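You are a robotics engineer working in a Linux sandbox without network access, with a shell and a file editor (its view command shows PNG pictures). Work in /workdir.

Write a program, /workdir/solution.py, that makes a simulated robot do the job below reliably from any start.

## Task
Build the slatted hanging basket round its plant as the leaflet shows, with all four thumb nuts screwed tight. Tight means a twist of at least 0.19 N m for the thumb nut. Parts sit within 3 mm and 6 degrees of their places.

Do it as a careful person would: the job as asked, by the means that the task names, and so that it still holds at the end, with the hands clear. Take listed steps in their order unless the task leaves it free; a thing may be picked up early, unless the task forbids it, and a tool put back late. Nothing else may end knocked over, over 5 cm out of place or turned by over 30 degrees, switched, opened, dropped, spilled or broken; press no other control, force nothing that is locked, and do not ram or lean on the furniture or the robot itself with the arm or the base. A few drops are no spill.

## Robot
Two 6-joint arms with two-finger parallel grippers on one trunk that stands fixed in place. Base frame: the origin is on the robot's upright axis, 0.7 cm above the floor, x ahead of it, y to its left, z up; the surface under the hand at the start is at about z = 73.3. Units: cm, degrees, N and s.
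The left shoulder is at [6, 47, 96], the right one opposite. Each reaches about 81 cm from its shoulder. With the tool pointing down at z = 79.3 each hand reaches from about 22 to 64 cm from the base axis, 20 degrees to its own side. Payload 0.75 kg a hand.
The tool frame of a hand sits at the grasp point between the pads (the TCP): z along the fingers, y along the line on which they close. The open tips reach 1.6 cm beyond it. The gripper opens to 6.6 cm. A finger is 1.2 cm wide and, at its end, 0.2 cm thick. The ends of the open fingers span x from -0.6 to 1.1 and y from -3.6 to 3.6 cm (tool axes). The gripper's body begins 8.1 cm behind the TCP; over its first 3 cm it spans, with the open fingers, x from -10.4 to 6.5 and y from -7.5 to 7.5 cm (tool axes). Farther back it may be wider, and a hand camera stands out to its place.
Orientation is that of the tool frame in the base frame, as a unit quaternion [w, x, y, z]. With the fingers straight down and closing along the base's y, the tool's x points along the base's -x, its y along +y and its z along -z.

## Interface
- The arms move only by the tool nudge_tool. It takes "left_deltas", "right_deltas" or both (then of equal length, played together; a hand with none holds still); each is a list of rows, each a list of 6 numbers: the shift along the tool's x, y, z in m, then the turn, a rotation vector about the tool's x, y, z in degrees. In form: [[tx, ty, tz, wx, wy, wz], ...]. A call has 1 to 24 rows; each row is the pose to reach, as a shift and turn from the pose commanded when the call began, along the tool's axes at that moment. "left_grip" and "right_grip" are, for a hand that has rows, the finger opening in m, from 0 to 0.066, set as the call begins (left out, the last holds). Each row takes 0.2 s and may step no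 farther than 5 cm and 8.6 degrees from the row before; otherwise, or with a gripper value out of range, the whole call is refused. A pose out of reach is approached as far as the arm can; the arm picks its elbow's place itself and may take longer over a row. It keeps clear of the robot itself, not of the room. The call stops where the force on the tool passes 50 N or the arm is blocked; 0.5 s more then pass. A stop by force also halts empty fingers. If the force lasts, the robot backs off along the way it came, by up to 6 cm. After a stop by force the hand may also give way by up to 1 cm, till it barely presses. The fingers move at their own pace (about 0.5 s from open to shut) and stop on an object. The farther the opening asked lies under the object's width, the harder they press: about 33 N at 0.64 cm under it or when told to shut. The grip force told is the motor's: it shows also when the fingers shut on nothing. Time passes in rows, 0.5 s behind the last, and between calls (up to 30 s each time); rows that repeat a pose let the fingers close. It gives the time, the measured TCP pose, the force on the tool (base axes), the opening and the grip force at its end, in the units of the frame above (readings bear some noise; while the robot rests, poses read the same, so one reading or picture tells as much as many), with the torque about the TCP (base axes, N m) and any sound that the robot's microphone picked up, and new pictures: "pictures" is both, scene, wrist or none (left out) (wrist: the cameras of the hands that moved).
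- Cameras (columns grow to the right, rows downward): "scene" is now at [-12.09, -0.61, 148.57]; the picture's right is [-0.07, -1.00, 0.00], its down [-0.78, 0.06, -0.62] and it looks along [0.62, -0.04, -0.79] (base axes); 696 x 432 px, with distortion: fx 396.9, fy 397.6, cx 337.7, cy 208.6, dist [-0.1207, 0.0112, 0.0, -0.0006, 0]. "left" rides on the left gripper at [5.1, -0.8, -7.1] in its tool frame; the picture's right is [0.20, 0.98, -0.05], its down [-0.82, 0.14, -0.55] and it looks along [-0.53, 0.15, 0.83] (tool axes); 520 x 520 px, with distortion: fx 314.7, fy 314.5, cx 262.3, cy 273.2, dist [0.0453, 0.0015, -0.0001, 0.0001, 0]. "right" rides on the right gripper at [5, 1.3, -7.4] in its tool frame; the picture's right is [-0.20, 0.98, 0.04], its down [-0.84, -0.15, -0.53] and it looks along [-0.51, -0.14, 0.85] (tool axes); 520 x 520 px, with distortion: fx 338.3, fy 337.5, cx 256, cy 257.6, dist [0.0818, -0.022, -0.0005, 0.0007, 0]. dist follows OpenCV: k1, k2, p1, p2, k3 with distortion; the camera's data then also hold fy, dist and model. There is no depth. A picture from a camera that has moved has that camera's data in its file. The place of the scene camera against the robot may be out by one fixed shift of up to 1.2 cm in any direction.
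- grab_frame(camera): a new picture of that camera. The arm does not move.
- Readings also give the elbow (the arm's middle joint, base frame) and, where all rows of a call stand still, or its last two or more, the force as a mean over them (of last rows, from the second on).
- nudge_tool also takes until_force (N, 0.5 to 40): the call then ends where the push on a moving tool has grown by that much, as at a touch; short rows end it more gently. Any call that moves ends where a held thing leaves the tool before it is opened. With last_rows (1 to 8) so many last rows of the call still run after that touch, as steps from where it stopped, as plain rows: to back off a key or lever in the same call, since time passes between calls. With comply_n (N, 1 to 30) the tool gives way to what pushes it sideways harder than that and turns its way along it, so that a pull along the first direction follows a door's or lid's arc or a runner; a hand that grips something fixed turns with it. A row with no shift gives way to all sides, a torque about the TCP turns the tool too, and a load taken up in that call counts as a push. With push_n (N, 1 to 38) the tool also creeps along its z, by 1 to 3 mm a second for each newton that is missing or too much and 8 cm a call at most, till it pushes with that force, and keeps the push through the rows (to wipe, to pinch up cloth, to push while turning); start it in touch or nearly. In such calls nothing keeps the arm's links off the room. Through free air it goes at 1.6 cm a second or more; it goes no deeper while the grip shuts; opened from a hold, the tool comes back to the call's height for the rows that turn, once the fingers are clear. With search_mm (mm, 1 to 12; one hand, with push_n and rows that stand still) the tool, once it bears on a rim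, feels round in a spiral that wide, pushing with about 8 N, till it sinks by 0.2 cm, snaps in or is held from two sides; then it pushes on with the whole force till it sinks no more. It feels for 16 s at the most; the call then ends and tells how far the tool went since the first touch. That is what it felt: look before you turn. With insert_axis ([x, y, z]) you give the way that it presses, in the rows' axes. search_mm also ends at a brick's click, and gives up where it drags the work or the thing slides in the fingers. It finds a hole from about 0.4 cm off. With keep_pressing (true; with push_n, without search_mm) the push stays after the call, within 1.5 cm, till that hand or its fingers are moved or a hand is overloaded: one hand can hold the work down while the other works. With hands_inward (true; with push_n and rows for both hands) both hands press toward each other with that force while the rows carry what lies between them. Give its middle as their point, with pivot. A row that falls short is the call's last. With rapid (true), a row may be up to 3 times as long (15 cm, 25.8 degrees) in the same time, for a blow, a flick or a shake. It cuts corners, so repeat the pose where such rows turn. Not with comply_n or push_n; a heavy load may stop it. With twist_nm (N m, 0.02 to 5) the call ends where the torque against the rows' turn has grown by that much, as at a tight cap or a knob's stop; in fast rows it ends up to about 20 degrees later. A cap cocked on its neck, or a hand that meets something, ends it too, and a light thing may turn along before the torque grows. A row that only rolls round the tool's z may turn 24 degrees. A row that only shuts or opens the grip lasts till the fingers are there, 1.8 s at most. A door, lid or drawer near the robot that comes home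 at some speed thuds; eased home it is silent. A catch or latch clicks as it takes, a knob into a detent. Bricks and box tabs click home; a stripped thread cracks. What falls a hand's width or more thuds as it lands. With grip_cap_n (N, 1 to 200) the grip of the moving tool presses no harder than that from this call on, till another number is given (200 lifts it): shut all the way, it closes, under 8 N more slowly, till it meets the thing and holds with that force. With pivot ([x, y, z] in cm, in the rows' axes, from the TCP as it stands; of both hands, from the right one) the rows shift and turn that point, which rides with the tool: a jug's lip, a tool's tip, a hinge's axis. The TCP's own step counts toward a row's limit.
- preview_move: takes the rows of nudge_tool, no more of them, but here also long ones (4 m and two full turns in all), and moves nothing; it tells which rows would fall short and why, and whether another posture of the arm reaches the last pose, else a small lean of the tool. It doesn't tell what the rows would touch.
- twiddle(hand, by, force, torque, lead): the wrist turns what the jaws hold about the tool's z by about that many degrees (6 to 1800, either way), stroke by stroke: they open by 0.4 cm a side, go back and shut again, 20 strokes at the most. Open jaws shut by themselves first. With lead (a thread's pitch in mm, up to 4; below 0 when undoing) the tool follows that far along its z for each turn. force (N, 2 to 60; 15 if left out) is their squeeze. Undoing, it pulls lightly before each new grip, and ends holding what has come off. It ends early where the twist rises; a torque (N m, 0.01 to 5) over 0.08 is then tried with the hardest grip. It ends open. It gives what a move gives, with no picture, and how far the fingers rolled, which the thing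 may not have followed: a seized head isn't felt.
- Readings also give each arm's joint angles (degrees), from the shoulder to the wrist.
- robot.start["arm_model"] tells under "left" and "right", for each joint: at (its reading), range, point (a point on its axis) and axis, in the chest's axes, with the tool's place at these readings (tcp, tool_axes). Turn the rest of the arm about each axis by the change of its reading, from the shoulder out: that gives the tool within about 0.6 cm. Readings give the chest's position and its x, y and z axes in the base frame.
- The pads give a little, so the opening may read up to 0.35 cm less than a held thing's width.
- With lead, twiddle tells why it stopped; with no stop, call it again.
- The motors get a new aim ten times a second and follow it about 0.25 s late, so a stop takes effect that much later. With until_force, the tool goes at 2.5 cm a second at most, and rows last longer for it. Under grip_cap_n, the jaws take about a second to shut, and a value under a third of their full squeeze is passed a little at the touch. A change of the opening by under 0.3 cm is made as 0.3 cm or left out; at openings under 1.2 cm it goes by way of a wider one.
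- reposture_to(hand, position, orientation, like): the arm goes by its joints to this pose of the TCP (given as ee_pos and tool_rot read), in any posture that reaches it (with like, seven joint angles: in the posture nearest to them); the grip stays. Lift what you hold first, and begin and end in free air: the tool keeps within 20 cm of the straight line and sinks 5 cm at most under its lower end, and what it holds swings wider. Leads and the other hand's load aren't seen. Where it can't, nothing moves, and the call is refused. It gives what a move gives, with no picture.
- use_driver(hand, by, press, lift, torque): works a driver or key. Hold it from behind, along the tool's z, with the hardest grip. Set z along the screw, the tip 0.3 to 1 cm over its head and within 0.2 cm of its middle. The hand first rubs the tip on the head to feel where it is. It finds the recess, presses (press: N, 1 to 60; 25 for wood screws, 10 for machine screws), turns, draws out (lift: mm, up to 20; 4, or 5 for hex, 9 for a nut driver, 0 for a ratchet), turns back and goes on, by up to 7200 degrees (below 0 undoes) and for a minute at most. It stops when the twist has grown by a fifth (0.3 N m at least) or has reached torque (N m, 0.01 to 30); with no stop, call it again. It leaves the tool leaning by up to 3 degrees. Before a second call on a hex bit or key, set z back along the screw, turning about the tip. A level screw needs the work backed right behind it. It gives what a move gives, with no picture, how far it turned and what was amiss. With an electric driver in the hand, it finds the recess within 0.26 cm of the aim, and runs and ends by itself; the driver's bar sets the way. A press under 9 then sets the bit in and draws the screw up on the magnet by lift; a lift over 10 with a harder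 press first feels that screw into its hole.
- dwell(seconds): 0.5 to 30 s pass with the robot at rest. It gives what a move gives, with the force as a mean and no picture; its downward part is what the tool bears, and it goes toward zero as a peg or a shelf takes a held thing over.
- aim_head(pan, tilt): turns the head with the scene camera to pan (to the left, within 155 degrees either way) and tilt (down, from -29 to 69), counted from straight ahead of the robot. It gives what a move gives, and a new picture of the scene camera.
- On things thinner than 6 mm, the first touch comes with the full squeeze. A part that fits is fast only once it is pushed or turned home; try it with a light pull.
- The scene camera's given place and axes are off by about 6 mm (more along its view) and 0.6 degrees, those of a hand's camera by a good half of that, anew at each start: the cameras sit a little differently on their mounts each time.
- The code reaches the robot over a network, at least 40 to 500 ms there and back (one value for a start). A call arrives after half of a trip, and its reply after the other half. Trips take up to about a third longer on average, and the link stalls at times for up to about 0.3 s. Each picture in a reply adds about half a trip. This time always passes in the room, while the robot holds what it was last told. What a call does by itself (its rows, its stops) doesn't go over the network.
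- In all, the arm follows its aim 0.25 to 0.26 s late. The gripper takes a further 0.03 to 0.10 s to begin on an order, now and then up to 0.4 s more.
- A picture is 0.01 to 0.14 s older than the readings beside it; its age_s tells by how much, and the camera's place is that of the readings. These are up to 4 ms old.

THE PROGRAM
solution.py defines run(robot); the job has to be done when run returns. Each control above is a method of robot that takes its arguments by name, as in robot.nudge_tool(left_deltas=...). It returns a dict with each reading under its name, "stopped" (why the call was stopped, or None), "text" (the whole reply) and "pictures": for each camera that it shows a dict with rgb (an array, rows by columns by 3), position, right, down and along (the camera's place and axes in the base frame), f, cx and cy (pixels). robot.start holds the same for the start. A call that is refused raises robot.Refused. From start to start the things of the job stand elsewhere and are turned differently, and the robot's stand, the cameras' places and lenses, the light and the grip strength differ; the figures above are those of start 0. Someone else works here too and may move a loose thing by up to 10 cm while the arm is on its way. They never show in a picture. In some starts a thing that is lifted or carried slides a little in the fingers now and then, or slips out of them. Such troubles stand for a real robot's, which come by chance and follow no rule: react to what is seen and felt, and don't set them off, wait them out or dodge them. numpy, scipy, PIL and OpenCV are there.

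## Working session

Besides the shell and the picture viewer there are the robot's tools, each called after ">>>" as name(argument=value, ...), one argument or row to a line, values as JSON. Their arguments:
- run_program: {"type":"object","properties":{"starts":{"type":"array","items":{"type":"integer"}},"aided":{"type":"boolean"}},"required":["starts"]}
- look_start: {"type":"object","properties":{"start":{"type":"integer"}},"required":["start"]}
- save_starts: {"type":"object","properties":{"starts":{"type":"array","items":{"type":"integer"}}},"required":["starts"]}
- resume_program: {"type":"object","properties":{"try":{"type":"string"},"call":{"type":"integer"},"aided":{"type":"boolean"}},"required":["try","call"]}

Start 0 reads:
clock: 0.0
left_ee_pos: [37.87, 17.78, 100.08]
left_tool_rot: [-0.004, 0.0, 1.0, 0.003]
left_force: [-0.2, 0.2, -0.3]
left_ft_torque: [0.02, 0.0, -0.01]
left_finger_gap: 6.59
left_gripper_force: 0.1
left_joint angles: [42.5, 15.3, 0.0, 81.0, 0.1, 84.3, 42.4]
left_elbow: [16.09, 37.79, 123.41]
right_ee_pos: [38.72, -15.66, 95.72]
right_tool_rot: [-0.005, -0.001, 1.0, -0.004]
right_force: [0.2, 0.0, 0.6]
right_ft_torque: [-0.02, -0.02, 0.01]
right_finger_gap: 6.59
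right_gripper_force: 0.2
right_joint angles: [43.7, 20.7, 0.0, 81.3, 0.1, 78.7, 43.5]
right_elbow: [17.72, -35.8, 121.92]
chest position: [-0.03, 0.0, 96.0]
chest axes: [[1.0, 0.0004, 0.0], [-0.0004, 1.0, 0.0], [0.0, 0.0, 1.0]]
head pan, tilt: [-4.1, 51.8]
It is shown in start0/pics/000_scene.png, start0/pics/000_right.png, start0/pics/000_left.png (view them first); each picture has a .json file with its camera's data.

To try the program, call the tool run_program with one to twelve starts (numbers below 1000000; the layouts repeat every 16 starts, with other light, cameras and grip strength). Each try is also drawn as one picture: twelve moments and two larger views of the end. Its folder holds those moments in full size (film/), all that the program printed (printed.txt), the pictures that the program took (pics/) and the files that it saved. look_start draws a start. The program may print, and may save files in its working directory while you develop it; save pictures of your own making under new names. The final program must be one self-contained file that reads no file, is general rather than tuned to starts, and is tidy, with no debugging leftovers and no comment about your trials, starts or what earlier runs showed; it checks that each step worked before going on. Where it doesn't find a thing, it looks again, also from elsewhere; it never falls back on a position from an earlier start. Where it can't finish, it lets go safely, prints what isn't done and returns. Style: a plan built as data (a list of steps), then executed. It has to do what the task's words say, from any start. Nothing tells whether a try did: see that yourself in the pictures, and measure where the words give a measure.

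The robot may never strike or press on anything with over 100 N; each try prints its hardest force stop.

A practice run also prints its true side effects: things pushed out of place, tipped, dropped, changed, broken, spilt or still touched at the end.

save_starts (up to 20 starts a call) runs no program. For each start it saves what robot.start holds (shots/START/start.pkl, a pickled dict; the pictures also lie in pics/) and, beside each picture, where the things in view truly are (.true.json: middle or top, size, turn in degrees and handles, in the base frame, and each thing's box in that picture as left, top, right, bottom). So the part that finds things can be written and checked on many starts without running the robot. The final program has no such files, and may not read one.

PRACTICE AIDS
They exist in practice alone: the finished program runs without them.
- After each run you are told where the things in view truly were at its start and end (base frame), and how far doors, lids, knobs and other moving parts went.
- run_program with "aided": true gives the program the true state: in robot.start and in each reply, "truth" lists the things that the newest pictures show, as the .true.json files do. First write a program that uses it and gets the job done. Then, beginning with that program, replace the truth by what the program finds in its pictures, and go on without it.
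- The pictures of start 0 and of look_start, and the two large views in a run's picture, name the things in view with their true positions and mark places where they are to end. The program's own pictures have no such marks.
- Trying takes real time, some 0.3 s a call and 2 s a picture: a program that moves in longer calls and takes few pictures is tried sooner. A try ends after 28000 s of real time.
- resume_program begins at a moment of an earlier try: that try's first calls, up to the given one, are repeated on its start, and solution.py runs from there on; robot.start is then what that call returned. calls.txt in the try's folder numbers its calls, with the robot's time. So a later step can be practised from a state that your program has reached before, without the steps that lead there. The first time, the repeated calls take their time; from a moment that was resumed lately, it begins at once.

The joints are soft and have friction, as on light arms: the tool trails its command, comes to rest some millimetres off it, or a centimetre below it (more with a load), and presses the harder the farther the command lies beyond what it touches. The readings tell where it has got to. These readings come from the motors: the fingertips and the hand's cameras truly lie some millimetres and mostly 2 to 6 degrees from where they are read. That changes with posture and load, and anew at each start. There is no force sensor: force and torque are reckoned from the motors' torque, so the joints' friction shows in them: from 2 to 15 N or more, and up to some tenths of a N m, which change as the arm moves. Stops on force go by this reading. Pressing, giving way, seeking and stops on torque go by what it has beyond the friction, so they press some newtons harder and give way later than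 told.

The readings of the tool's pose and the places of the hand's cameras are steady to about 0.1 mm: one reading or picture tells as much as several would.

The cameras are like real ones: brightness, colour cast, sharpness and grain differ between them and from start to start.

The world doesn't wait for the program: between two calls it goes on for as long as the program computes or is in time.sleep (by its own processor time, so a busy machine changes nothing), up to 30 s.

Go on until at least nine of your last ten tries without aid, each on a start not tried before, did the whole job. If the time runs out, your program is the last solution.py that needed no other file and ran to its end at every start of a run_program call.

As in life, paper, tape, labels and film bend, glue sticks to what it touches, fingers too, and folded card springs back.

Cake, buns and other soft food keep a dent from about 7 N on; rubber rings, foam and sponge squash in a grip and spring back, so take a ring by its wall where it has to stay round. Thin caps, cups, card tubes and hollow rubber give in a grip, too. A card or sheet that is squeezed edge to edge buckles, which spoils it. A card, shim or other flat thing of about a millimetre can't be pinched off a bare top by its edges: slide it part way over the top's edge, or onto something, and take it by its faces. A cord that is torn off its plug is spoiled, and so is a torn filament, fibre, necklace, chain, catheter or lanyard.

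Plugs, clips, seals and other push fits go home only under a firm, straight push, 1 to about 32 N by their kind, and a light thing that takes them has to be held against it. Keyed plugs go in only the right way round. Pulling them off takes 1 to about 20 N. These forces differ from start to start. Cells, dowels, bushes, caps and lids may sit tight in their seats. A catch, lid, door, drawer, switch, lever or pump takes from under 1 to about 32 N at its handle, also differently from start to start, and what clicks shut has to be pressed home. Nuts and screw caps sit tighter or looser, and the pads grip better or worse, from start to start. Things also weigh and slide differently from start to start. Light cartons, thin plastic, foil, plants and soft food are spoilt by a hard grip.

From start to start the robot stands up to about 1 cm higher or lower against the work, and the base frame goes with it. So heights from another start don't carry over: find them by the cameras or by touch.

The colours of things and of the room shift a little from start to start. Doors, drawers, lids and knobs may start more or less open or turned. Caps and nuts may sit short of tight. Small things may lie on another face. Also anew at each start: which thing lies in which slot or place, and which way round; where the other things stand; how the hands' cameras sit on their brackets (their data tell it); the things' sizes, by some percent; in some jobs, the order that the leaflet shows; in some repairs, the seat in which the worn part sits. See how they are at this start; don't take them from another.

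```bash
cd /workdir; ls -laR . | head -50; cat start0/pics/*.json; nproc; free -g; python3 -c "import cv2, scipy, numpy; print(cv2.__version__, scipy.__version__, numpy.__version__)"
```

```text
.:
total 16
drwxr-xr-x  4 agent agent 4096 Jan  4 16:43 .
drwxr-xr-x 22 root  root  4096 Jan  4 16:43 ..
drwxr-xr-x  2 agent agent 4096 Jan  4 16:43 pics
drwxr-xr-x  3 agent agent 4096 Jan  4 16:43 start0

./pics:
total 8
drwxr-xr-x 2 agent agent 4096 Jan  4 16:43 .
drwxr-xr-x 4 agent agent 4096 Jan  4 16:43 ..

./start0:
total 12
drwxr-xr-x 3 agent agent 4096 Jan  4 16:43 .
drwxr-xr-x 4 agent agent 4096 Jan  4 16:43 ..
drwxr-xr-x 2 agent agent 4096 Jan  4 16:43 pics

./start0/pics:
total 1308
drwxr-xr-x 2 agent agent   4096 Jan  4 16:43 .
drwxr-xr-x 3 agent agent   4096 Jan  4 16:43 ..
-rw-r--r-- 1 agent agent    274 Jan  1  1970 000_left.json
-rw-r--r-- 1 agent agent 409358 Jan  1  1970 000_left.png
-rw-r--r-- 1 agent agent    276 Jan  1  1970 000_right.json
-rw-r--r-- 1 agent agent 397698 Jan  1  1970 000_right.png
-rw-r--r-- 1 agent agent    273 Jan  1  1970 000_scene.json
-rw-r--r-- 1 agent agent 506866 Jan  1  1970 000_scene.png
{"position": [32.84, 16.92, 107.08], "right": [-0.1974, 0.9787, 0.0567], "down": [0.8285, 0.1356, 0.5433], "along": [0.5241, 0.1543, -0.8375], "f": 314.7, "cx": 262.3, "cy": 273.2, "fy": 314.5, "dist": [0.0453, 0.0015, -0.0001, 0.0001, 0], "model": "radial", "age_s": 0.021}{"position": [33.69, -14.35, 102.99], "right": [0.1965, 0.9794, -0.0463], "down": [0.8424, -0.1445, 0.5191], "along": [0.5016, -0.141, -0.8535], "f": 338.3, "cx": 256.0, "cy": 257.6, "fy": 337.5, "dist": [0.0818, -0.022, -0.0005, 0.0007, 0], "model": "radial", "age_s": 0.036}{"position": [-12.09, -0.61, 148.57], "right": [-0.0707, -0.9975, 0.0], "down": [-0.7842, 0.0556, -0.618],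 "along": [0.6165, -0.0437, -0.7862], "f": 396.9, "cx": 337.7, "cy": 208.6, "fy": 397.6, "dist": [-0.1207, 0.0112, 0.0, -0.0006, 0], "model": "radial", "age_s": 0.033}2
               total        used        free      shared  buff/cache   available
Mem:               3           0           3           0           0           3
Swap:              0           0           0
4.12.0 1.16.1 2.3.5
```

View /workdir/start0/pics/000_scene.png

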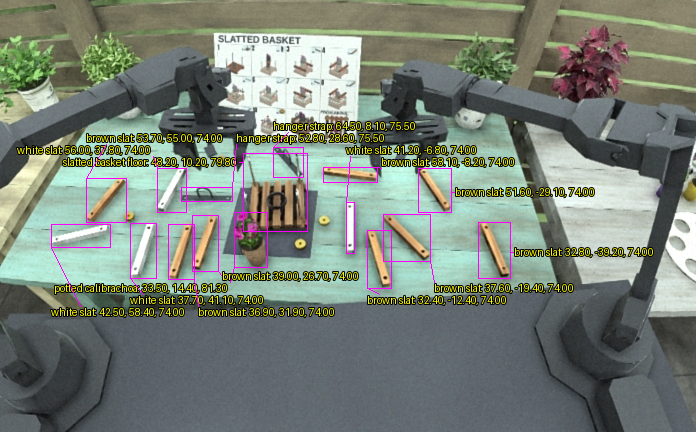

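View /workdir/start0/pics/000_right.png

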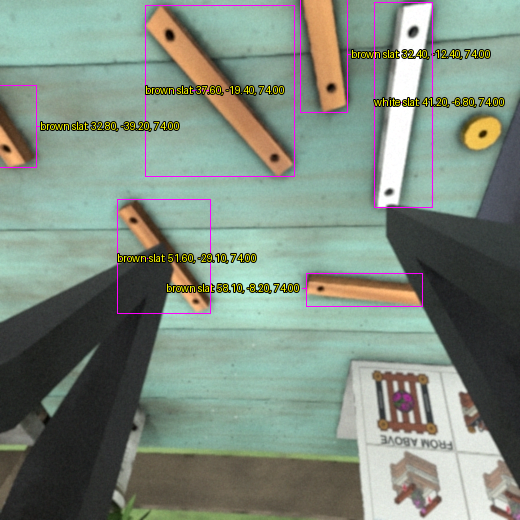

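View /workdir/start0/pics/000_left.png

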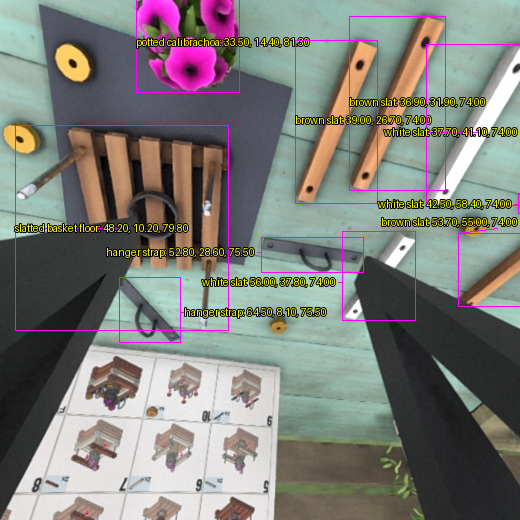

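>>> save_starts(
  starts=[0,1,2,3,4,5,6,7,8,9,10,11,12,13,14,15],
)

```text
shots/0: start.pkl, pics/000_scene.true.json, pics/000_right.true.json, pics/000_left.true.json
shots/1: start.pkl, pics/000_scene.true.json, pics/000_right.true.json, pics/000_left.true.json
shots/2: start.pkl, pics/000_scene.true.json, pics/000_right.true.json, pics/000_left.true.json
shots/3: start.pkl, pics/000_scene.true.json, pics/000_right.true.json, pics/000_left.true.json
shots/4: start.pkl, pics/000_scene.true.json, pics/000_right.true.json, pics/000_left.true.json
shots/5: start.pkl, pics/000_scene.true.json, pics/000_right.true.json, pics/000_left.true.json
shots/6: start.pkl, pics/000_scene.true.json, pics/000_right.true.json, pics/000_left.true.json
shots/7: start.pkl, pics/000_scene.true.json, pics/000_right.true.json, pics/000_left.true.json
shots/8: start.pkl, pics/000_scene.true.json, pics/000_right.true.json, pics/000_left.true.json
shots/9: start.pkl, pics/000_scene.true.json, pics/000_right.true.json, pics/000_left.true.json
shots/10: start.pkl, pics/000_scene.true.json, pics/000_right.true.json, pics/000_left.true.json
shots/11: start.pkl, pics/000_scene.true.json, pics/000_right.true.json, pics/000_left.true.json
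shots/12: start.pkl, pics/000_scene.true.json, pics/000_right.true.json, pics/000_left.true.json
shots/13: start.pkl, pics/000_scene.true.json, pics/000_right.true.json, pics/000_left.true.json
shots/14: start.pkl, pics/000_scene.true.json, pics/000_right.true.json, pics/000_left.true.json
shots/15: start.pkl, pics/000_scene.true.json, pics/000_right.true.json, pics/000_left.true.json
```

>>> look_start(
  start=1,
)

```text
clock: 0.0
left_ee_pos: [37.0, 19.48, 103.17]
left_tool_rot: [-0.005, 0.001, 1.0, 0.004]
left_force: [0.3, 0.7, -0.7]
left_ft_torque: [0.02, 0.02, -0.05]
left_finger_gap: 6.6
left_gripper_force: 0.0
left_joint angles: [41.6, 11.3, 0.0, 80.8, 0.0, 88.6, 41.4]
left_elbow: [14.77, 39.2, 124.32]
right_ee_pos: [28.42, -5.87, 105.72]
right_tool_rot: [-0.003, -0.001, 1.0, -0.007]
right_force: [-0.4, -1.3, 0.2]
right_ft_torque: [-0.01, -0.02, 0.03]
right_finger_gap: 6.6
right_gripper_force: 0.0
right_joint angles: [61.4, 23.7, 0.0, 57.4, 0.0, 99.7, 61.3]
right_elbow: [14.39, -31.61, 121.1]
chest position: [0.02, 0.02, 96.0]
chest axes: [[1.0, 0.0, 0.0], [0.0, 1.0, 0.0], [0.0, 0.0, 1.0]]
head pan, tilt: [-7.5, 48.9]
pictures: runs/002_start1/pics/000_scene.png, runs/002_start1/pics/000_right.png, runs/002_start1/pics/000_left.png
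```

```bash
cd /workdir; ls -R shots/0 runs; cat shots/0/pics/000_scene.true.json; echo; python3 -c "
import pickle
d=pickle.load(open('shots/0/start.pkl','rb'))
for k,v in d.items():
    if k=='pictures':
        for c,p in v.items(): print(c,{a:(b.shape if hasattr(b,'shape') and b.size>10 else b) for a,b in p.items()})
    else: print(k,repr(v))
"
```

```text
runs:
002_start1

runs/002_start1:
pics

runs/002_start1/pics:
000_left.json
000_left.png
000_right.json
000_right.png
000_scene.json
000_scene.png

shots/0:
pics
start.pkl

shots/0/pics:
000_left.json
000_left.png
000_left.true.json
000_right.json
000_right.png
000_right.true.json
000_scene.json
000_scene.png
000_scene.true.json
{"time_s": 0.0, "things": [{"name": "slatted basket floor", "centre": [48.2, 10.2, 79.8], "size": [13.9, 13.9, 12.7], "yaw": -89.0, "tilt": 0, "foot_top_z": [73.5, 86.2], "box": [243, 153, 307, 231]}, {"name": "potted calibrachoa", "centre": [33.5, 14.4, 81.3], "size": [5.2, 5.2, 15.8], "yaw": 159.0, "tilt": 4, "foot_top_z": [73.2, 89.4], "box": [234, 212, 267, 267]}, {"name": "brown slat", "centre": [39.0, 26.7, 74.0], "size": [13.9, 1.7, 1.5], "yaw": -9.0, "tilt": 0, "foot_top_z": [73.3, 74.8], "box": [192, 215, 218, 271]}, {"name": "brown slat", "centre": [58.1, -8.2, 74.0], "size": [13.9, 1.7, 1.5], "yaw": -104.0, "tilt": 0, "foot_top_z": [73.3, 74.8], "box": [323, 167, 377, 182]}, {"name": "brown slat", "centre": [37.6, -19.4, 74.0], "size": [13.9, 1.7, 1.5], "yaw": 33.0, "tilt": 0, "foot_top_z": [73.3, 74.8], "box": [383, 214, 430, 261]}, {"name": "brown slat", "centre": [32.4, -12.4, 74.0], "size": [13.9, 1.7, 1.5], "yaw": -172.0, "tilt": 0, "foot_top_z": [73.3, 74.8], "box": [367, 230, 391, 288]}, {"name": "white slat", "centre": [37.7, 41.1, 74.0], "size": [13.9, 1.7, 1.5], "yaw":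 -3.0, "tilt": 0, "foot_top_z": [73.3, 74.8], "box": [130, 223, 156, 278]}, {"name": "white slat", "centre": [41.2, -6.8, 74.0], "size": [13.9, 1.7, 1.5], "yaw": 175.0, "tilt": 0, "foot_top_z": [73.3, 74.8], "box": [346, 202, 354, 253]}, {"name": "white slat", "centre": [56.0, 37.8, 74.0], "size": [13.9, 1.7, 1.5], "yaw": -13.0, "tilt": 0, "foot_top_z": [73.3, 74.8], "box": [157, 168, 186, 212]}, {"name": "white slat", "centre": [42.5, 58.4, 74.0], "size": [13.9, 1.7, 1.5], "yaw": 103.0, "tilt": 0, "foot_top_z": [73.3, 74.8], "box": [51, 224, 110, 247]}, {"name": "brown slat", "centre": [53.7, 55.0, 74.0], "size": [13.9, 1.7, 1.5], "yaw": -21.0, "tilt": 0, "foot_top_z": [73.3, 74.8], "box": [86, 178, 126, 222]}, {"name": "brown slat", "centre": [36.9, 31.9, 74.0], "size": [13.9, 1.7, 1.5], "yaw": -6.0, "tilt": 0, "foot_top_z": [73.3, 74.8], "box": [168, 224, 194, 279]}, {"name": "brown slat", "centre": [32.8, -39.2, 74.0], "size": [13.9, 1.7, 1.5], "yaw": -176.0, "tilt": 0, "foot_top_z": [73.3, 74.8], "box": [478, 222, 510, 278]}, {"name": "brown slat", "centre": [51.6, -29.1, 74.0], "size": [13.9, 1.7, 1.5], "yaw": 17.0, "tilt": 0, "foot_top_z": [73.3, 74.8], "box": [418, 168, 451, 212]}, {"name": "hanger strap", "centre": [52.8, 28.6, 75.5], "size": [13.0, 1.7, 4.4], "yaw": -95.0, "tilt": 0, "foot_top_z": [73.3, 77.7], "box": [181, 187, 232, 201]}, {"name": "hanger strap", "centre": [64.5, 8.1, 75.5], "size": [13.0, 1.7, 4.4], "yaw": 32.0, "tilt": 0, "foot_top_z": [73.3, 77.7], "box": [273, 147, 303, 177]}]}
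stopped None
text 'clock: 0.0\nleft_ee_pos: [37.87, 17.78, 100.08]\nleft_tool_rot: [-0.004, 0.0, 1.0, 0.003]\nleft_force: [-0.2, 0.2, -0.3]\nleft_ft_torque: [0.02, 0.0, -0.01]\nleft_finger_gap: 6.59\nleft_gripper_force: 0.1\nleft_joint angles: [42.5, 15.3, 0.0, 81.0, 0.1, 84.3, 42.4]\nleft_elbow: [16.09, 37.79, 123.41]\nright_ee_pos: [38.72, -15.66, 95.72]\nright_tool_rot: [-0.005, -0.001, 1.0, -0.004]\nright_force: [0.2, 0.0, 0.6]\nright_ft_torque: [-0.02, -0.02, 0.01]\nright_finger_gap: 6.59\nright_gripper_force: 0.2\nright_joint angles: [43.7, 20.7, 0.0, 81.3, 0.1, 78.7, 43.5]\nright_elbow: [17.72, -35.8, 121.92]\nchest position: [-0.03, 0.0, 96.0]\nchest axes: [[1.0, 0.0004, 0.0], [-0.0004, 1.0, 0.0], [0.0, 0.0, 1.0]]\nhead pan, tilt: [-4.1, 51.8]'
clock 0.0
left_ee_pos [37.87, 17.78, 100.08]
left_tool_rot [-0.004, 0.0, 1.0, 0.003]
left_force [-0.2, 0.2, -0.3]
left_ft_torque [0.02, 0.0, -0.01]
left_finger_gap 6.59
left_gripper_force 0.1
left_joint angles [42.5, 15.3, 0.0, 81.0, 0.1, 84.3, 42.4]
left_elbow [16.09, 37.79, 123.41]
right_ee_pos [38.72, -15.66, 95.72]
right_tool_rot [-0.005, -0.001, 1.0, -0.004]
right_force [0.2, 0.0, 0.6]
right_ft_torque [-0.02, -0.02, 0.01]
right_finger_gap 6.59
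right_gripper_force 0.2
right_joint angles [43.7, 20.7, 0.0, 81.3, 0.1, 78.7, 43.5]
right_elbow [17.72, -35.8, 121.92]
chest position [-0.03, 0.0, 96.0]
chest axes [[1.0, 0.0004, 0.0], [-0.0004, 1.0, 0.0], [0.0, 0.0, 1.0]]
head pan, tilt [-4.1, 51.8]
scene {'position': array([-12.09,  -0.61, 148.57]), 'right': array([-0.0707, -0.9975,  0.    ]), 'down': array([-0.7842,  0.0556, -0.618 ]), 'along': array([ 0.6165, -0.0437, -0.7862]), 'f': 396.9, 'cx': 337.7, 'cy': 208.6, 'fy': 397.6, 'dist': array([-0.1207,  0.0112,  0.    , -0.0006,  0.    ]), 'model': 'radial', 'age_s': 0.033, 'rgb': (432, 696, 3)}
right {'position': array([ 33.69, -14.35, 102.99]), 'right': array([ 0.1965,  0.9794, -0.0463]), 'down': array([ 0.8424, -0.1445,  0.5191]), 'along': array([ 0.5016, -0.141 , -0.8535]), 'f': 338.3, 'cx': 256.0, 'cy': 257.6, 'fy': 337.5, 'dist': array([ 0.0818, -0.022 , -0.0005,  0.0007,  0.    ]), 'model': 'radial', 'age_s': 0.036, 'rgb': (520, 520, 3)}
left {'position': array([ 32.84,  16.92, 107.08]), 'right': array([-0.1974,  0.9787,  0.0567]), 'down': array([0.8285, 0.1356, 0.5433]), 'along': array([ 0.5241,  0.1543, -0.8375]), 'f': 314.7, 'cx': 262.3, 'cy': 273.2, 'fy': 314.5, 'dist': array([ 0.0453,  0.0015, -0.0001,  0.0001,  0.    ]), 'model': 'radial', 'age_s': 0.021, 'rgb': (520, 520, 3)}
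arm_model {'left': {'at': [42.48, 15.3, 0.0, 81.04, 0.08, 84.29, 42.4], 'range': [[-175.0, 175.0], [-104.0, 70.0], [0.0, 0.0], [2.0, 178.0], [-175.0, 175.0], [-105.0, 126.0], [-175.0, 175.0]], 'point': [[6.0, 47.0, -4.81], [6.0, 47.0, 0.0], [6.0, 47.0, 0.0], [16.07, 37.78, 27.37], [30.74, 24.35, 25.16], [38.07, 17.64, 24.05], [37.97, 17.71, 13.58]], 'axis': [[0.0, 0.0, -1.0], [0.6753, 0.7375, 0.0], [0.0, 0.0, 0.0], [0.6753, 0.7375, 0.0], [-0.733, 0.6712, 0.1103], [0.6752, 0.7376, -0.0014], [0.009, -0.0064, 0.9999]], 'slides': [False, False, False, False, False, False, False], 'tcp': [37.89, 17.77, 4.08], 'tool_axes': [[-1.0, 0.0003, 0.0083], [0.0004, 1.0, 0.0064], [-0.0083, 0.0064, -0.9999]]}, 'right': {'at': [43.7, 20.74, 0.0, 81.29, 0.15, 78.7, 43.51], 'range': [[-175.0, 175.0], [-104.0, 70.0], [0.0, 0.0], [2.0, 178.0], [-175.0, 175.0], [-105.0, 126.0], [-175.0, 175.0]], 'point': [[6.0, -47.0, -4.8], [6.0, -47.0, 0.0], [6.0, -47.0, 0.0], [17.71, -35.81, 25.95], [31.85, -22.3, 21.78], [38.92, -15.54, 19.69], [38.8, -15.61, 9.22]], 'axis': [[0.0, 0.0, 1.0], [-0.6909, 0.723, 0.0], [0.0, 0.0, 0.0], [-0.6909, 0.723, 0.0], [0.7071, 0.6757, -0.2084], [-0.6905, 0.7233, 0.0025], [-0.011, -0.007, -0.9999]], 'slides': [False, False, False, False, False, False, False], 'tcp': [38.71, -15.68, -0.28], 'tool_axes': [[-0.9999, -0.002, 0.0102], [-0.0021, 1.0, -0.0069], [-0.0102, -0.007, -0.9999]]}}
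```

View /workdir/runs/002_start1/pics/000_scene.png

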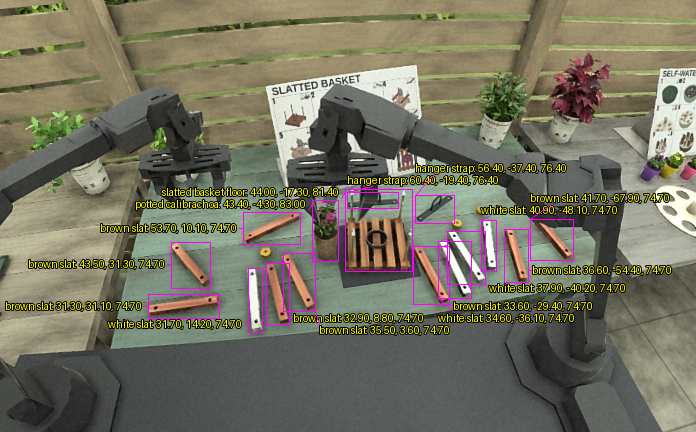

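```bash
cd /workdir; mkdir -p tmp; python3 -c "
import pickle, numpy as np, cv2, json
ims=[]
for s in range(16):
    d=pickle.load(open(f'shots/{s}/start.pkl','rb'))
    im=d['pictures']['scene']['rgb'][:340,:,::-1].copy()
    cv2.putText(im,str(s),(5,25),0,1,(0,0,255),2)
    ims.append(im)
    t=json.load(open(f'shots/{s}/pics/000_scene.true.json'))['things']
    print(s,len(t),d['left_ee_pos'],d['right_ee_pos'],d['head pan, tilt'])
    seen=set()
    for x in t:
        if x['name'] not in seen: print('   ',{k:v for k,v in x.items() if k!='box'})
        seen.add(x['name'])
for k in range(2):
    cv2.imwrite(f'tmp/m{k}.jpg',np.vstack([np.hstack(ims[k*8+i*2:k*8+i*2+2]) for i in range(4)]))
"
```

```text
0 16 [37.87, 17.78, 100.08] [38.72, -15.66, 95.72] [-4.1, 51.8]
    {'name': 'slatted basket floor', 'centre': [48.2, 10.2, 79.8], 'size': [13.9, 13.9, 12.7], 'yaw': -89.0, 'tilt': 0, 'foot_top_z': [73.5, 86.2]}
    {'name': 'potted calibrachoa', 'centre': [33.5, 14.4, 81.3], 'size': [5.2, 5.2, 15.8], 'yaw': 159.0, 'tilt': 4, 'foot_top_z': [73.2, 89.4]}
    {'name': 'brown slat', 'centre': [39.0, 26.7, 74.0], 'size': [13.9, 1.7, 1.5], 'yaw': -9.0, 'tilt': 0, 'foot_top_z': [73.3, 74.8]}
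    {'name': 'white slat', 'centre': [37.7, 41.1, 74.0], 'size': [13.9, 1.7, 1.5], 'yaw': -3.0, 'tilt': 0, 'foot_top_z': [73.3, 74.8]}
    {'name': 'hanger strap', 'centre': [52.8, 28.6, 75.5], 'size': [13.0, 1.7, 4.4], 'yaw': -95.0, 'tilt': 0, 'foot_top_z': [73.3, 77.7]}
1 16 [37.0, 19.48, 103.17] [28.42, -5.87, 105.72] [-7.5, 48.9]
    {'name': 'slatted basket floor', 'centre': [44.0, -17.3, 81.4], 'size': [16.2, 16.2, 14.8], 'yaw': -96.0, 'tilt': 0, 'foot_top_z': [74.0, 88.8]}
    {'name': 'potted calibrachoa', 'centre': [43.4, -4.3, 83.0], 'size': [6.1, 6.1, 18.4], 'yaw': 127.0, 'tilt': 0, 'foot_top_z': [73.8, 92.2]}
    {'name': 'brown slat', 'centre': [53.7, 10.1, 74.7], 'size': [16.2, 1.9, 1.7], 'yaw': -63.0, 'tilt': 0, 'foot_top_z': [73.8, 75.6]}
    {'name': 'white slat', 'centre': [37.9, -40.2, 74.7], 'size': [16.2, 1.9, 1.7], 'yaw': -169.0, 'tilt': 0, 'foot_top_z': [73.8, 75.6]}
    {'name': 'hanger strap', 'centre': [60.4, -19.4, 76.4], 'size': [15.1, 1.9, 5.2], 'yaw': -91.0, 'tilt': 0, 'foot_top_z': [73.8, 79.0]}
2 16 [37.29, 18.92, 99.42] [27.26, -9.95, 106.88] [-4.6, 40.5]
    {'name': 'slatted basket floor', 'centre': [55.6, 0.6, 80.8], 'size': [15.7, 15.7, 14.3], 'yaw': -23.0, 'tilt': 1, 'foot_top_z': [73.5, 88.2]}
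    {'name': 'potted calibrachoa', 'centre': [32.6, -8.4, 82.3], 'size': [5.8, 5.9, 17.7], 'yaw': 142.0, 'tilt': 0, 'foot_top_z': [73.5, 91.2]}
    {'name': 'brown slat', 'centre': [42.0, 31.9, 74.3], 'size': [15.7, 1.9, 1.7], 'yaw': -171.0, 'tilt': 0, 'foot_top_z': [73.5, 75.1]}
    {'name': 'white slat', 'centre': [42.1, -23.1, 74.3], 'size': [15.7, 1.9, 1.7], 'yaw': 4.0, 'tilt': 0, 'foot_top_z': [73.5, 75.1]}
    {'name': 'hanger strap', 'centre': [63.5, 31.8, 76.0], 'size': [14.6, 1.9, 5.0], 'yaw': -166.0, 'tilt': 0, 'foot_top_z': [73.5, 78.4]}
3 16 [35.34, 1.39, 95.92] [39.08, -39.01, 100.32] [-15.7, 50.5]
    {'name': 'slatted basket floor', 'centre': [45.7, -27.6, 80.4], 'size': [14.4, 14.4, 13.1], 'yaw': -92.0, 'tilt': 0, 'foot_top_z': [73.9, 87.0]}
    {'name': 'potted calibrachoa', 'centre': [62.1, -19.3, 81.8], 'size': [5.4, 5.4, 16.3], 'yaw': -120.0, 'tilt': 0, 'foot_top_z': [73.7, 89.9]}
    {'name': 'brown slat', 'centre': [55.0, -46.7, 74.4], 'size': [14.4, 1.7, 1.5], 'yaw': -161.0, 'tilt': 0, 'foot_top_z': [73.7, 75.2]}
    {'name': 'white slat', 'centre': [41.7, -4.6, 74.4], 'size': [14.4, 1.7, 1.5], 'yaw': 176.0, 'tilt': 0, 'foot_top_z': [73.7, 75.2]}
    {'name': 'hanger strap', 'centre': [60.5, -8.9, 76.0], 'size': [13.4, 1.7, 4.6], 'yaw': 53.0, 'tilt': 0, 'foot_top_z': [73.7, 78.2]}
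4 16 [28.82, 3.38, 104.98] [40.14, -31.86, 108.17] [-34.7, 42.7]
    {'name': 'slatted basket floor', 'centre': [39.6, -37.1, 81.6], 'size': [15.8, 15.8, 14.4], 'yaw': -105.0, 'tilt': 0, 'foot_top_z': [74.4, 88.8]}
    {'name': 'potted calibrachoa', 'centre': [24.3, -37.4, 83.2], 'size': [5.9, 5.9, 17.9], 'yaw': 70.0, 'tilt': 0, 'foot_top_z': [74.2, 92.1]}
    {'name': 'brown slat', 'centre': [44.0, -54.4, 75.1], 'size': [15.8, 1.9, 1.7], 'yaw': -172.0, 'tilt': 0, 'foot_top_z': [74.2, 75.9]}
    {'name': 'white slat', 'centre': [35.9, -16.4, 75.1], 'size': [15.8, 1.9, 1.7], 'yaw': 169.0, 'tilt': 0, 'foot_top_z': [74.2, 75.9]}
    {'name': 'hanger strap', 'centre': [68.3, -14.9, 76.7], 'size': [14.7, 1.9, 5.0], 'yaw': -110.0, 'tilt': 0, 'foot_top_z': [74.2, 79.2]}
5 16 [32.71, 13.65, 99.15] [37.01, -19.33, 100.41] [-18.9, 46.5]
    {'name': 'slatted basket floor', 'centre': [40.8, -22.9, 80.3], 'size': [14.8, 14.8, 13.5], 'yaw': -87.0, 'tilt': 0, 'foot_top_z': [73.5, 87.0]}
    {'name': 'potted calibrachoa', 'centre': [28.2, -18.9, 81.7], 'size': [5.5, 5.5, 16.7], 'yaw': -79.0, 'tilt': 0, 'foot_top_z': [73.3, 90.1]}
    {'name': 'brown slat', 'centre': [36.3, -51.3, 74.1], 'size': [14.8, 1.8, 1.6], 'yaw': -173.0, 'tilt': 0, 'foot_top_z': [73.3, 74.9]}
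    {'name': 'white slat', 'centre': [33.5, 1.2, 74.1], 'size': [14.8, 1.8, 1.6], 'yaw': 175.0, 'tilt': 0, 'foot_top_z': [73.3, 74.9]}
    {'name': 'hanger strap', 'centre': [52.7, 2.7, 75.7], 'size': [13.8, 1.8, 4.7], 'yaw': 93.0, 'tilt': 0, 'foot_top_z': [73.3, 78.0]}
6 16 [35.36, 0.67, 95.37] [45.37, -37.66, 102.0] [-20.0, 56.9]
    {'name': 'slatted basket floor', 'centre': [40.8, -17.4, 79.8], 'size': [14.2, 14.2, 12.9], 'yaw': -61.0, 'tilt': 0, 'foot_top_z': [73.3, 86.3]}
    {'name': 'potted calibrachoa', 'centre': [54.8, -24.5, 81.1], 'size': [5.3, 5.3, 16.1], 'yaw': 48.0, 'tilt': 0, 'foot_top_z': [73.1, 89.2]}
    {'name': 'brown slat', 'centre': [36.8, -3.2, 73.9], 'size': [14.2, 1.7, 1.5], 'yaw': -158.0, 'tilt': 0, 'foot_top_z': [73.1, 74.6]}
    {'name': 'white slat', 'centre': [29.1, 1.7, 73.9], 'size': [14.2, 1.7, 1.5], 'yaw': -2.0, 'tilt': 0, 'foot_top_z': [73.1, 74.6]}
    {'name': 'hanger strap', 'centre': [57.8, 3.8, 75.4], 'size': [13.2, 1.7, 4.5], 'yaw': -88.0, 'tilt': 0, 'foot_top_z': [73.1, 77.6]}
7 16 [37.09, 27.55, 106.71] [33.4, -11.77, 100.72] [-9.1, 55.2]
    {'name': 'slatted basket floor', 'centre': [43.5, -2.3, 81.1], 'size': [14.2, 14.2, 13.0], 'yaw': 172.0, 'tilt': 0, 'foot_top_z': [74.6, 87.6]}
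    {'name': 'potted calibrachoa', 'centre': [30.7, -5.2, 82.4], 'size': [5.3, 5.3, 16.1], 'yaw': -4.0, 'tilt': 0, 'foot_top_z': [74.4, 90.5]}
    {'name': 'brown slat', 'centre': [43.6, 37.8, 75.1], 'size': [14.2, 1.7, 1.5], 'yaw': -1.0, 'tilt': 0, 'foot_top_z': [74.4, 75.9]}
    {'name': 'white slat', 'centre': [39.7, 27.5, 75.1], 'size': [14.2, 1.7, 1.5], 'yaw': 172.0, 'tilt': 0, 'foot_top_z': [74.4, 75.9]}
    {'name': 'hanger strap', 'centre': [55.6, 19.8, 76.6], 'size': [13.3, 1.7, 4.5], 'yaw': -92.0, 'tilt': 0, 'foot_top_z': [74.4, 78.9]}
8 16 [34.98, 5.8, 102.09] [33.23, -25.39, 109.62] [-7.5, 58.7]
    {'name': 'slatted basket floor', 'centre': [47.5, -15.9, 81.1], 'size': [14.1, 14.1, 12.9], 'yaw': -74.0, 'tilt': 0, 'foot_top_z': [74.7, 87.6]}
    {'name': 'potted calibrachoa', 'centre': [34.7, -11.3, 82.5], 'size': [5.3, 5.3, 16.0], 'yaw': -159.0, 'tilt': 0, 'foot_top_z': [74.5, 90.5]}
    {'name': 'brown slat', 'centre': [39.6, -3.3, 75.2], 'size': [14.1, 1.7, 1.5], 'yaw': 15.0, 'tilt': 0, 'foot_top_z': [74.5, 76.0]}
    {'name': 'white slat', 'centre': [58.3, -43.3, 75.2], 'size': [14.1, 1.7, 1.5], 'yaw': 13.0, 'tilt': 0, 'foot_top_z': [74.5, 76.0]}
    {'name': 'hanger strap', 'centre': [51.4, 15.6, 76.7], 'size': [13.2, 1.7, 4.5], 'yaw': -27.0, 'tilt': 0, 'foot_top_z': [74.5, 79.0]}
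9 16 [34.04, 9.66, 101.45] [27.31, -9.76, 107.65] [-12.9, 54.4]
    {'name': 'slatted basket floor', 'centre': [41.9, -12.9, 82.0], 'size': [15.5, 15.5, 14.2], 'yaw': -81.0, 'tilt': 0, 'foot_top_z': [74.9, 89.1]}
    {'name': 'potted calibrachoa', 'centre': [59.0, -20.4, 83.5], 'size': [5.8, 5.8, 17.6], 'yaw': 81.0, 'tilt': 0, 'foot_top_z': [74.7, 92.3]}
    {'name': 'brown slat', 'centre': [51.6, -52.0, 75.6], 'size': [15.5, 1.9, 1.7], 'yaw': -3.0, 'tilt': 0, 'foot_top_z': [74.7, 76.4]}
    {'name': 'white slat', 'centre': [34.9, 1.0, 75.6], 'size': [15.5, 1.9, 1.7], 'yaw': 26.0, 'tilt': 0, 'foot_top_z': [74.7, 76.4]}
    {'name': 'hanger strap', 'centre': [64.6, -6.6, 77.2], 'size': [14.5, 1.9, 4.9], 'yaw': 105.0, 'tilt': 0, 'foot_top_z': [74.7, 79.7]}
10 16 [32.32, 14.51, 100.68] [27.07, -10.41, 107.09] [-7.6, 45.8]
    {'name': 'slatted basket floor', 'centre': [35.3, -4.9, 81.7], 'size': [14.9, 14.9, 13.6], 'yaw': 1.0, 'tilt': 1, 'foot_top_z': [74.7, 88.6]}
    {'name': 'potted calibrachoa', 'centre': [62.6, -0.9, 83.1], 'size': [5.6, 5.6, 16.9], 'yaw': -106.0, 'tilt': 0, 'foot_top_z': [74.7, 91.5]}
    {'name': 'brown slat', 'centre': [43.7, 14.7, 75.5], 'size': [14.9, 1.8, 1.6], 'yaw': -171.0, 'tilt': 0, 'foot_top_z': [74.7, 76.2]}
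    {'name': 'white slat', 'centre': [37.5, 26.5, 75.5], 'size': [14.9, 1.8, 1.6], 'yaw': -176.0, 'tilt': 0, 'foot_top_z': [74.7, 76.2]}
    {'name': 'hanger strap', 'centre': [55.5, 22.5, 77.0], 'size': [13.9, 1.8, 4.7], 'yaw': 31.0, 'tilt': 0, 'foot_top_z': [74.7, 79.4]}
11 16 [36.2, 35.75, 100.94] [39.37, -60.84, 96.66] [-9.2, 49.5]
    {'name': 'slatted basket floor', 'centre': [42.1, -6.8, 82.4], 'size': [16.2, 16.2, 14.8], 'yaw': 0.0, 'tilt': 0, 'foot_top_z': [75.0, 89.8]}
    {'name': 'potted calibrachoa', 'centre': [38.8, -20.2, 84.1], 'size': [6.1, 6.1, 18.4], 'yaw': -85.0, 'tilt': 5, 'foot_top_z': [74.7, 93.6]}
    {'name': 'brown slat', 'centre': [54.2, -3.9, 75.8], 'size': [16.2, 1.9, 1.7], 'yaw': 91.0, 'tilt': 0, 'foot_top_z': [75.0, 76.7]}
    {'name': 'white slat', 'centre': [41.7, 9.6, 75.6], 'size': [16.2, 1.9, 1.7], 'yaw': 22.0, 'tilt': 0, 'foot_top_z': [74.8, 76.5]}
    {'name': 'hanger strap', 'centre': [65.1, -6.9, 77.4], 'size': [15.1, 1.9, 5.2], 'yaw': -59.0, 'tilt': 0, 'foot_top_z': [74.8, 79.9]}
12 16 [27.98, 7.81, 108.22] [36.99, -25.91, 108.19] [5.2, 46.2]
    {'name': 'slatted basket floor', 'centre': [43.3, -15.1, 80.3], 'size': [14.6, 14.6, 13.3], 'yaw': -79.0, 'tilt': 0, 'foot_top_z': [73.6, 86.9]}
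    {'name': 'potted calibrachoa', 'centre': [30.4, 4.8, 81.7], 'size': [5.4, 5.4, 16.5], 'yaw': 87.0, 'tilt': 0, 'foot_top_z': [73.4, 89.9]}
    {'name': 'brown slat', 'centre': [35.9, -1.6, 74.2], 'size': [14.6, 1.7, 1.6], 'yaw': 5.0, 'tilt': 0, 'foot_top_z': [73.4, 75.0]}
    {'name': 'white slat', 'centre': [51.8, -53.3, 74.2], 'size': [14.6, 1.7, 1.6], 'yaw': -90.0, 'tilt': 0, 'foot_top_z': [73.4, 75.0]}
    {'name': 'hanger strap', 'centre': [42.6, 4.4, 75.8], 'size': [13.6, 1.7, 4.6], 'yaw': -30.0, 'tilt': 0, 'foot_top_z': [73.5, 78.1]}
13 16 [33.57, 11.33, 102.36] [37.5, -24.06, 104.94] [-12.5, 56.9]
    {'name': 'slatted basket floor', 'centre': [46.3, -17.8, 81.4], 'size': [15.5, 15.5, 14.2], 'yaw': 110.0, 'tilt': 0, 'foot_top_z': [74.3, 88.5]}
    {'name': 'potted calibrachoa', 'centre': [34.0, -21.6, 82.9], 'size': [5.8, 5.8, 17.6], 'yaw': -20.0, 'tilt': 0, 'foot_top_z': [74.1, 91.7]}
    {'name': 'brown slat', 'centre': [44.1, -3.3, 74.9], 'size': [15.5, 1.9, 1.7], 'yaw': -175.0, 'tilt': 0, 'foot_top_z': [74.1, 75.8]}
    {'name': 'white slat', 'centre': [36.2, 29.7, 74.9], 'size': [15.5, 1.9, 1.7], 'yaw': -166.0, 'tilt': 0, 'foot_top_z': [74.1, 75.8]}
    {'name': 'hanger strap', 'centre': [60.3, 1.1, 76.6], 'size': [14.5, 1.9, 4.9], 'yaw': -158.0, 'tilt': 0, 'foot_top_z': [74.1, 79.1]}
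14 16 [34.12, 9.47, 97.15] [37.8, -31.13, 103.55] [-28.1, 45.4]
    {'name': 'slatted basket floor', 'centre': [48.7, -37.5, 81.6], 'size': [14.7, 14.7, 13.4], 'yaw': -101.0, 'tilt': 0, 'foot_top_z': [74.9, 88.4]}
    {'name': 'potted calibrachoa', 'centre': [35.8, -28.4, 83.1], 'size': [5.5, 5.5, 16.7], 'yaw': 166.0, 'tilt': 0, 'foot_top_z': [74.7, 91.4]}
    {'name': 'brown slat', 'centre': [36.9, -64.6, 75.5], 'size': [14.7, 1.8, 1.6], 'yaw': -176.0, 'tilt': 0, 'foot_top_z': [74.7, 76.3]}
    {'name': 'white slat', 'centre': [52.7, -53.3, 75.5], 'size': [14.7, 1.8, 1.6], 'yaw': 52.0, 'tilt': 0, 'foot_top_z': [74.7, 76.3]}
    {'name': 'hanger strap', 'centre': [63.1, -16.4, 77.1], 'size': [13.7, 1.8, 4.7], 'yaw': -129.0, 'tilt': 0, 'foot_top_z': [74.7, 79.4]}
15 16 [39.07, 14.77, 96.99] [30.06, -18.87, 108.08] [-21.3, 55.8]
    {'name': 'slatted basket floor', 'centre': [46.3, -29.5, 81.3], 'size': [14.1, 14.1, 12.8], 'yaw': -100.0, 'tilt': 0, 'foot_top_z': [74.8, 87.7]}
    {'name': 'potted calibrachoa', 'centre': [34.2, -30.6, 82.6], 'size': [5.3, 5.3, 15.9], 'yaw': -79.0, 'tilt': 0, 'foot_top_z': [74.6, 90.6]}
    {'name': 'brown slat', 'centre': [43.9, -55.0, 75.4], 'size': [14.1, 1.7, 1.5], 'yaw': 6.0, 'tilt': 0, 'foot_top_z': [74.6, 76.2]}
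    {'name': 'white slat', 'centre': [36.1, -69.4, 75.4], 'size': [14.1, 1.7, 1.5], 'yaw': 82.0, 'tilt': 0, 'foot_top_z': [74.6, 76.2]}
    {'name': 'hanger strap', 'centre': [59.7, -7.2, 76.9], 'size': [13.1, 1.7, 4.5], 'yaw': -80.0, 'tilt': 0, 'foot_top_z': [74.7, 79.1]}
```

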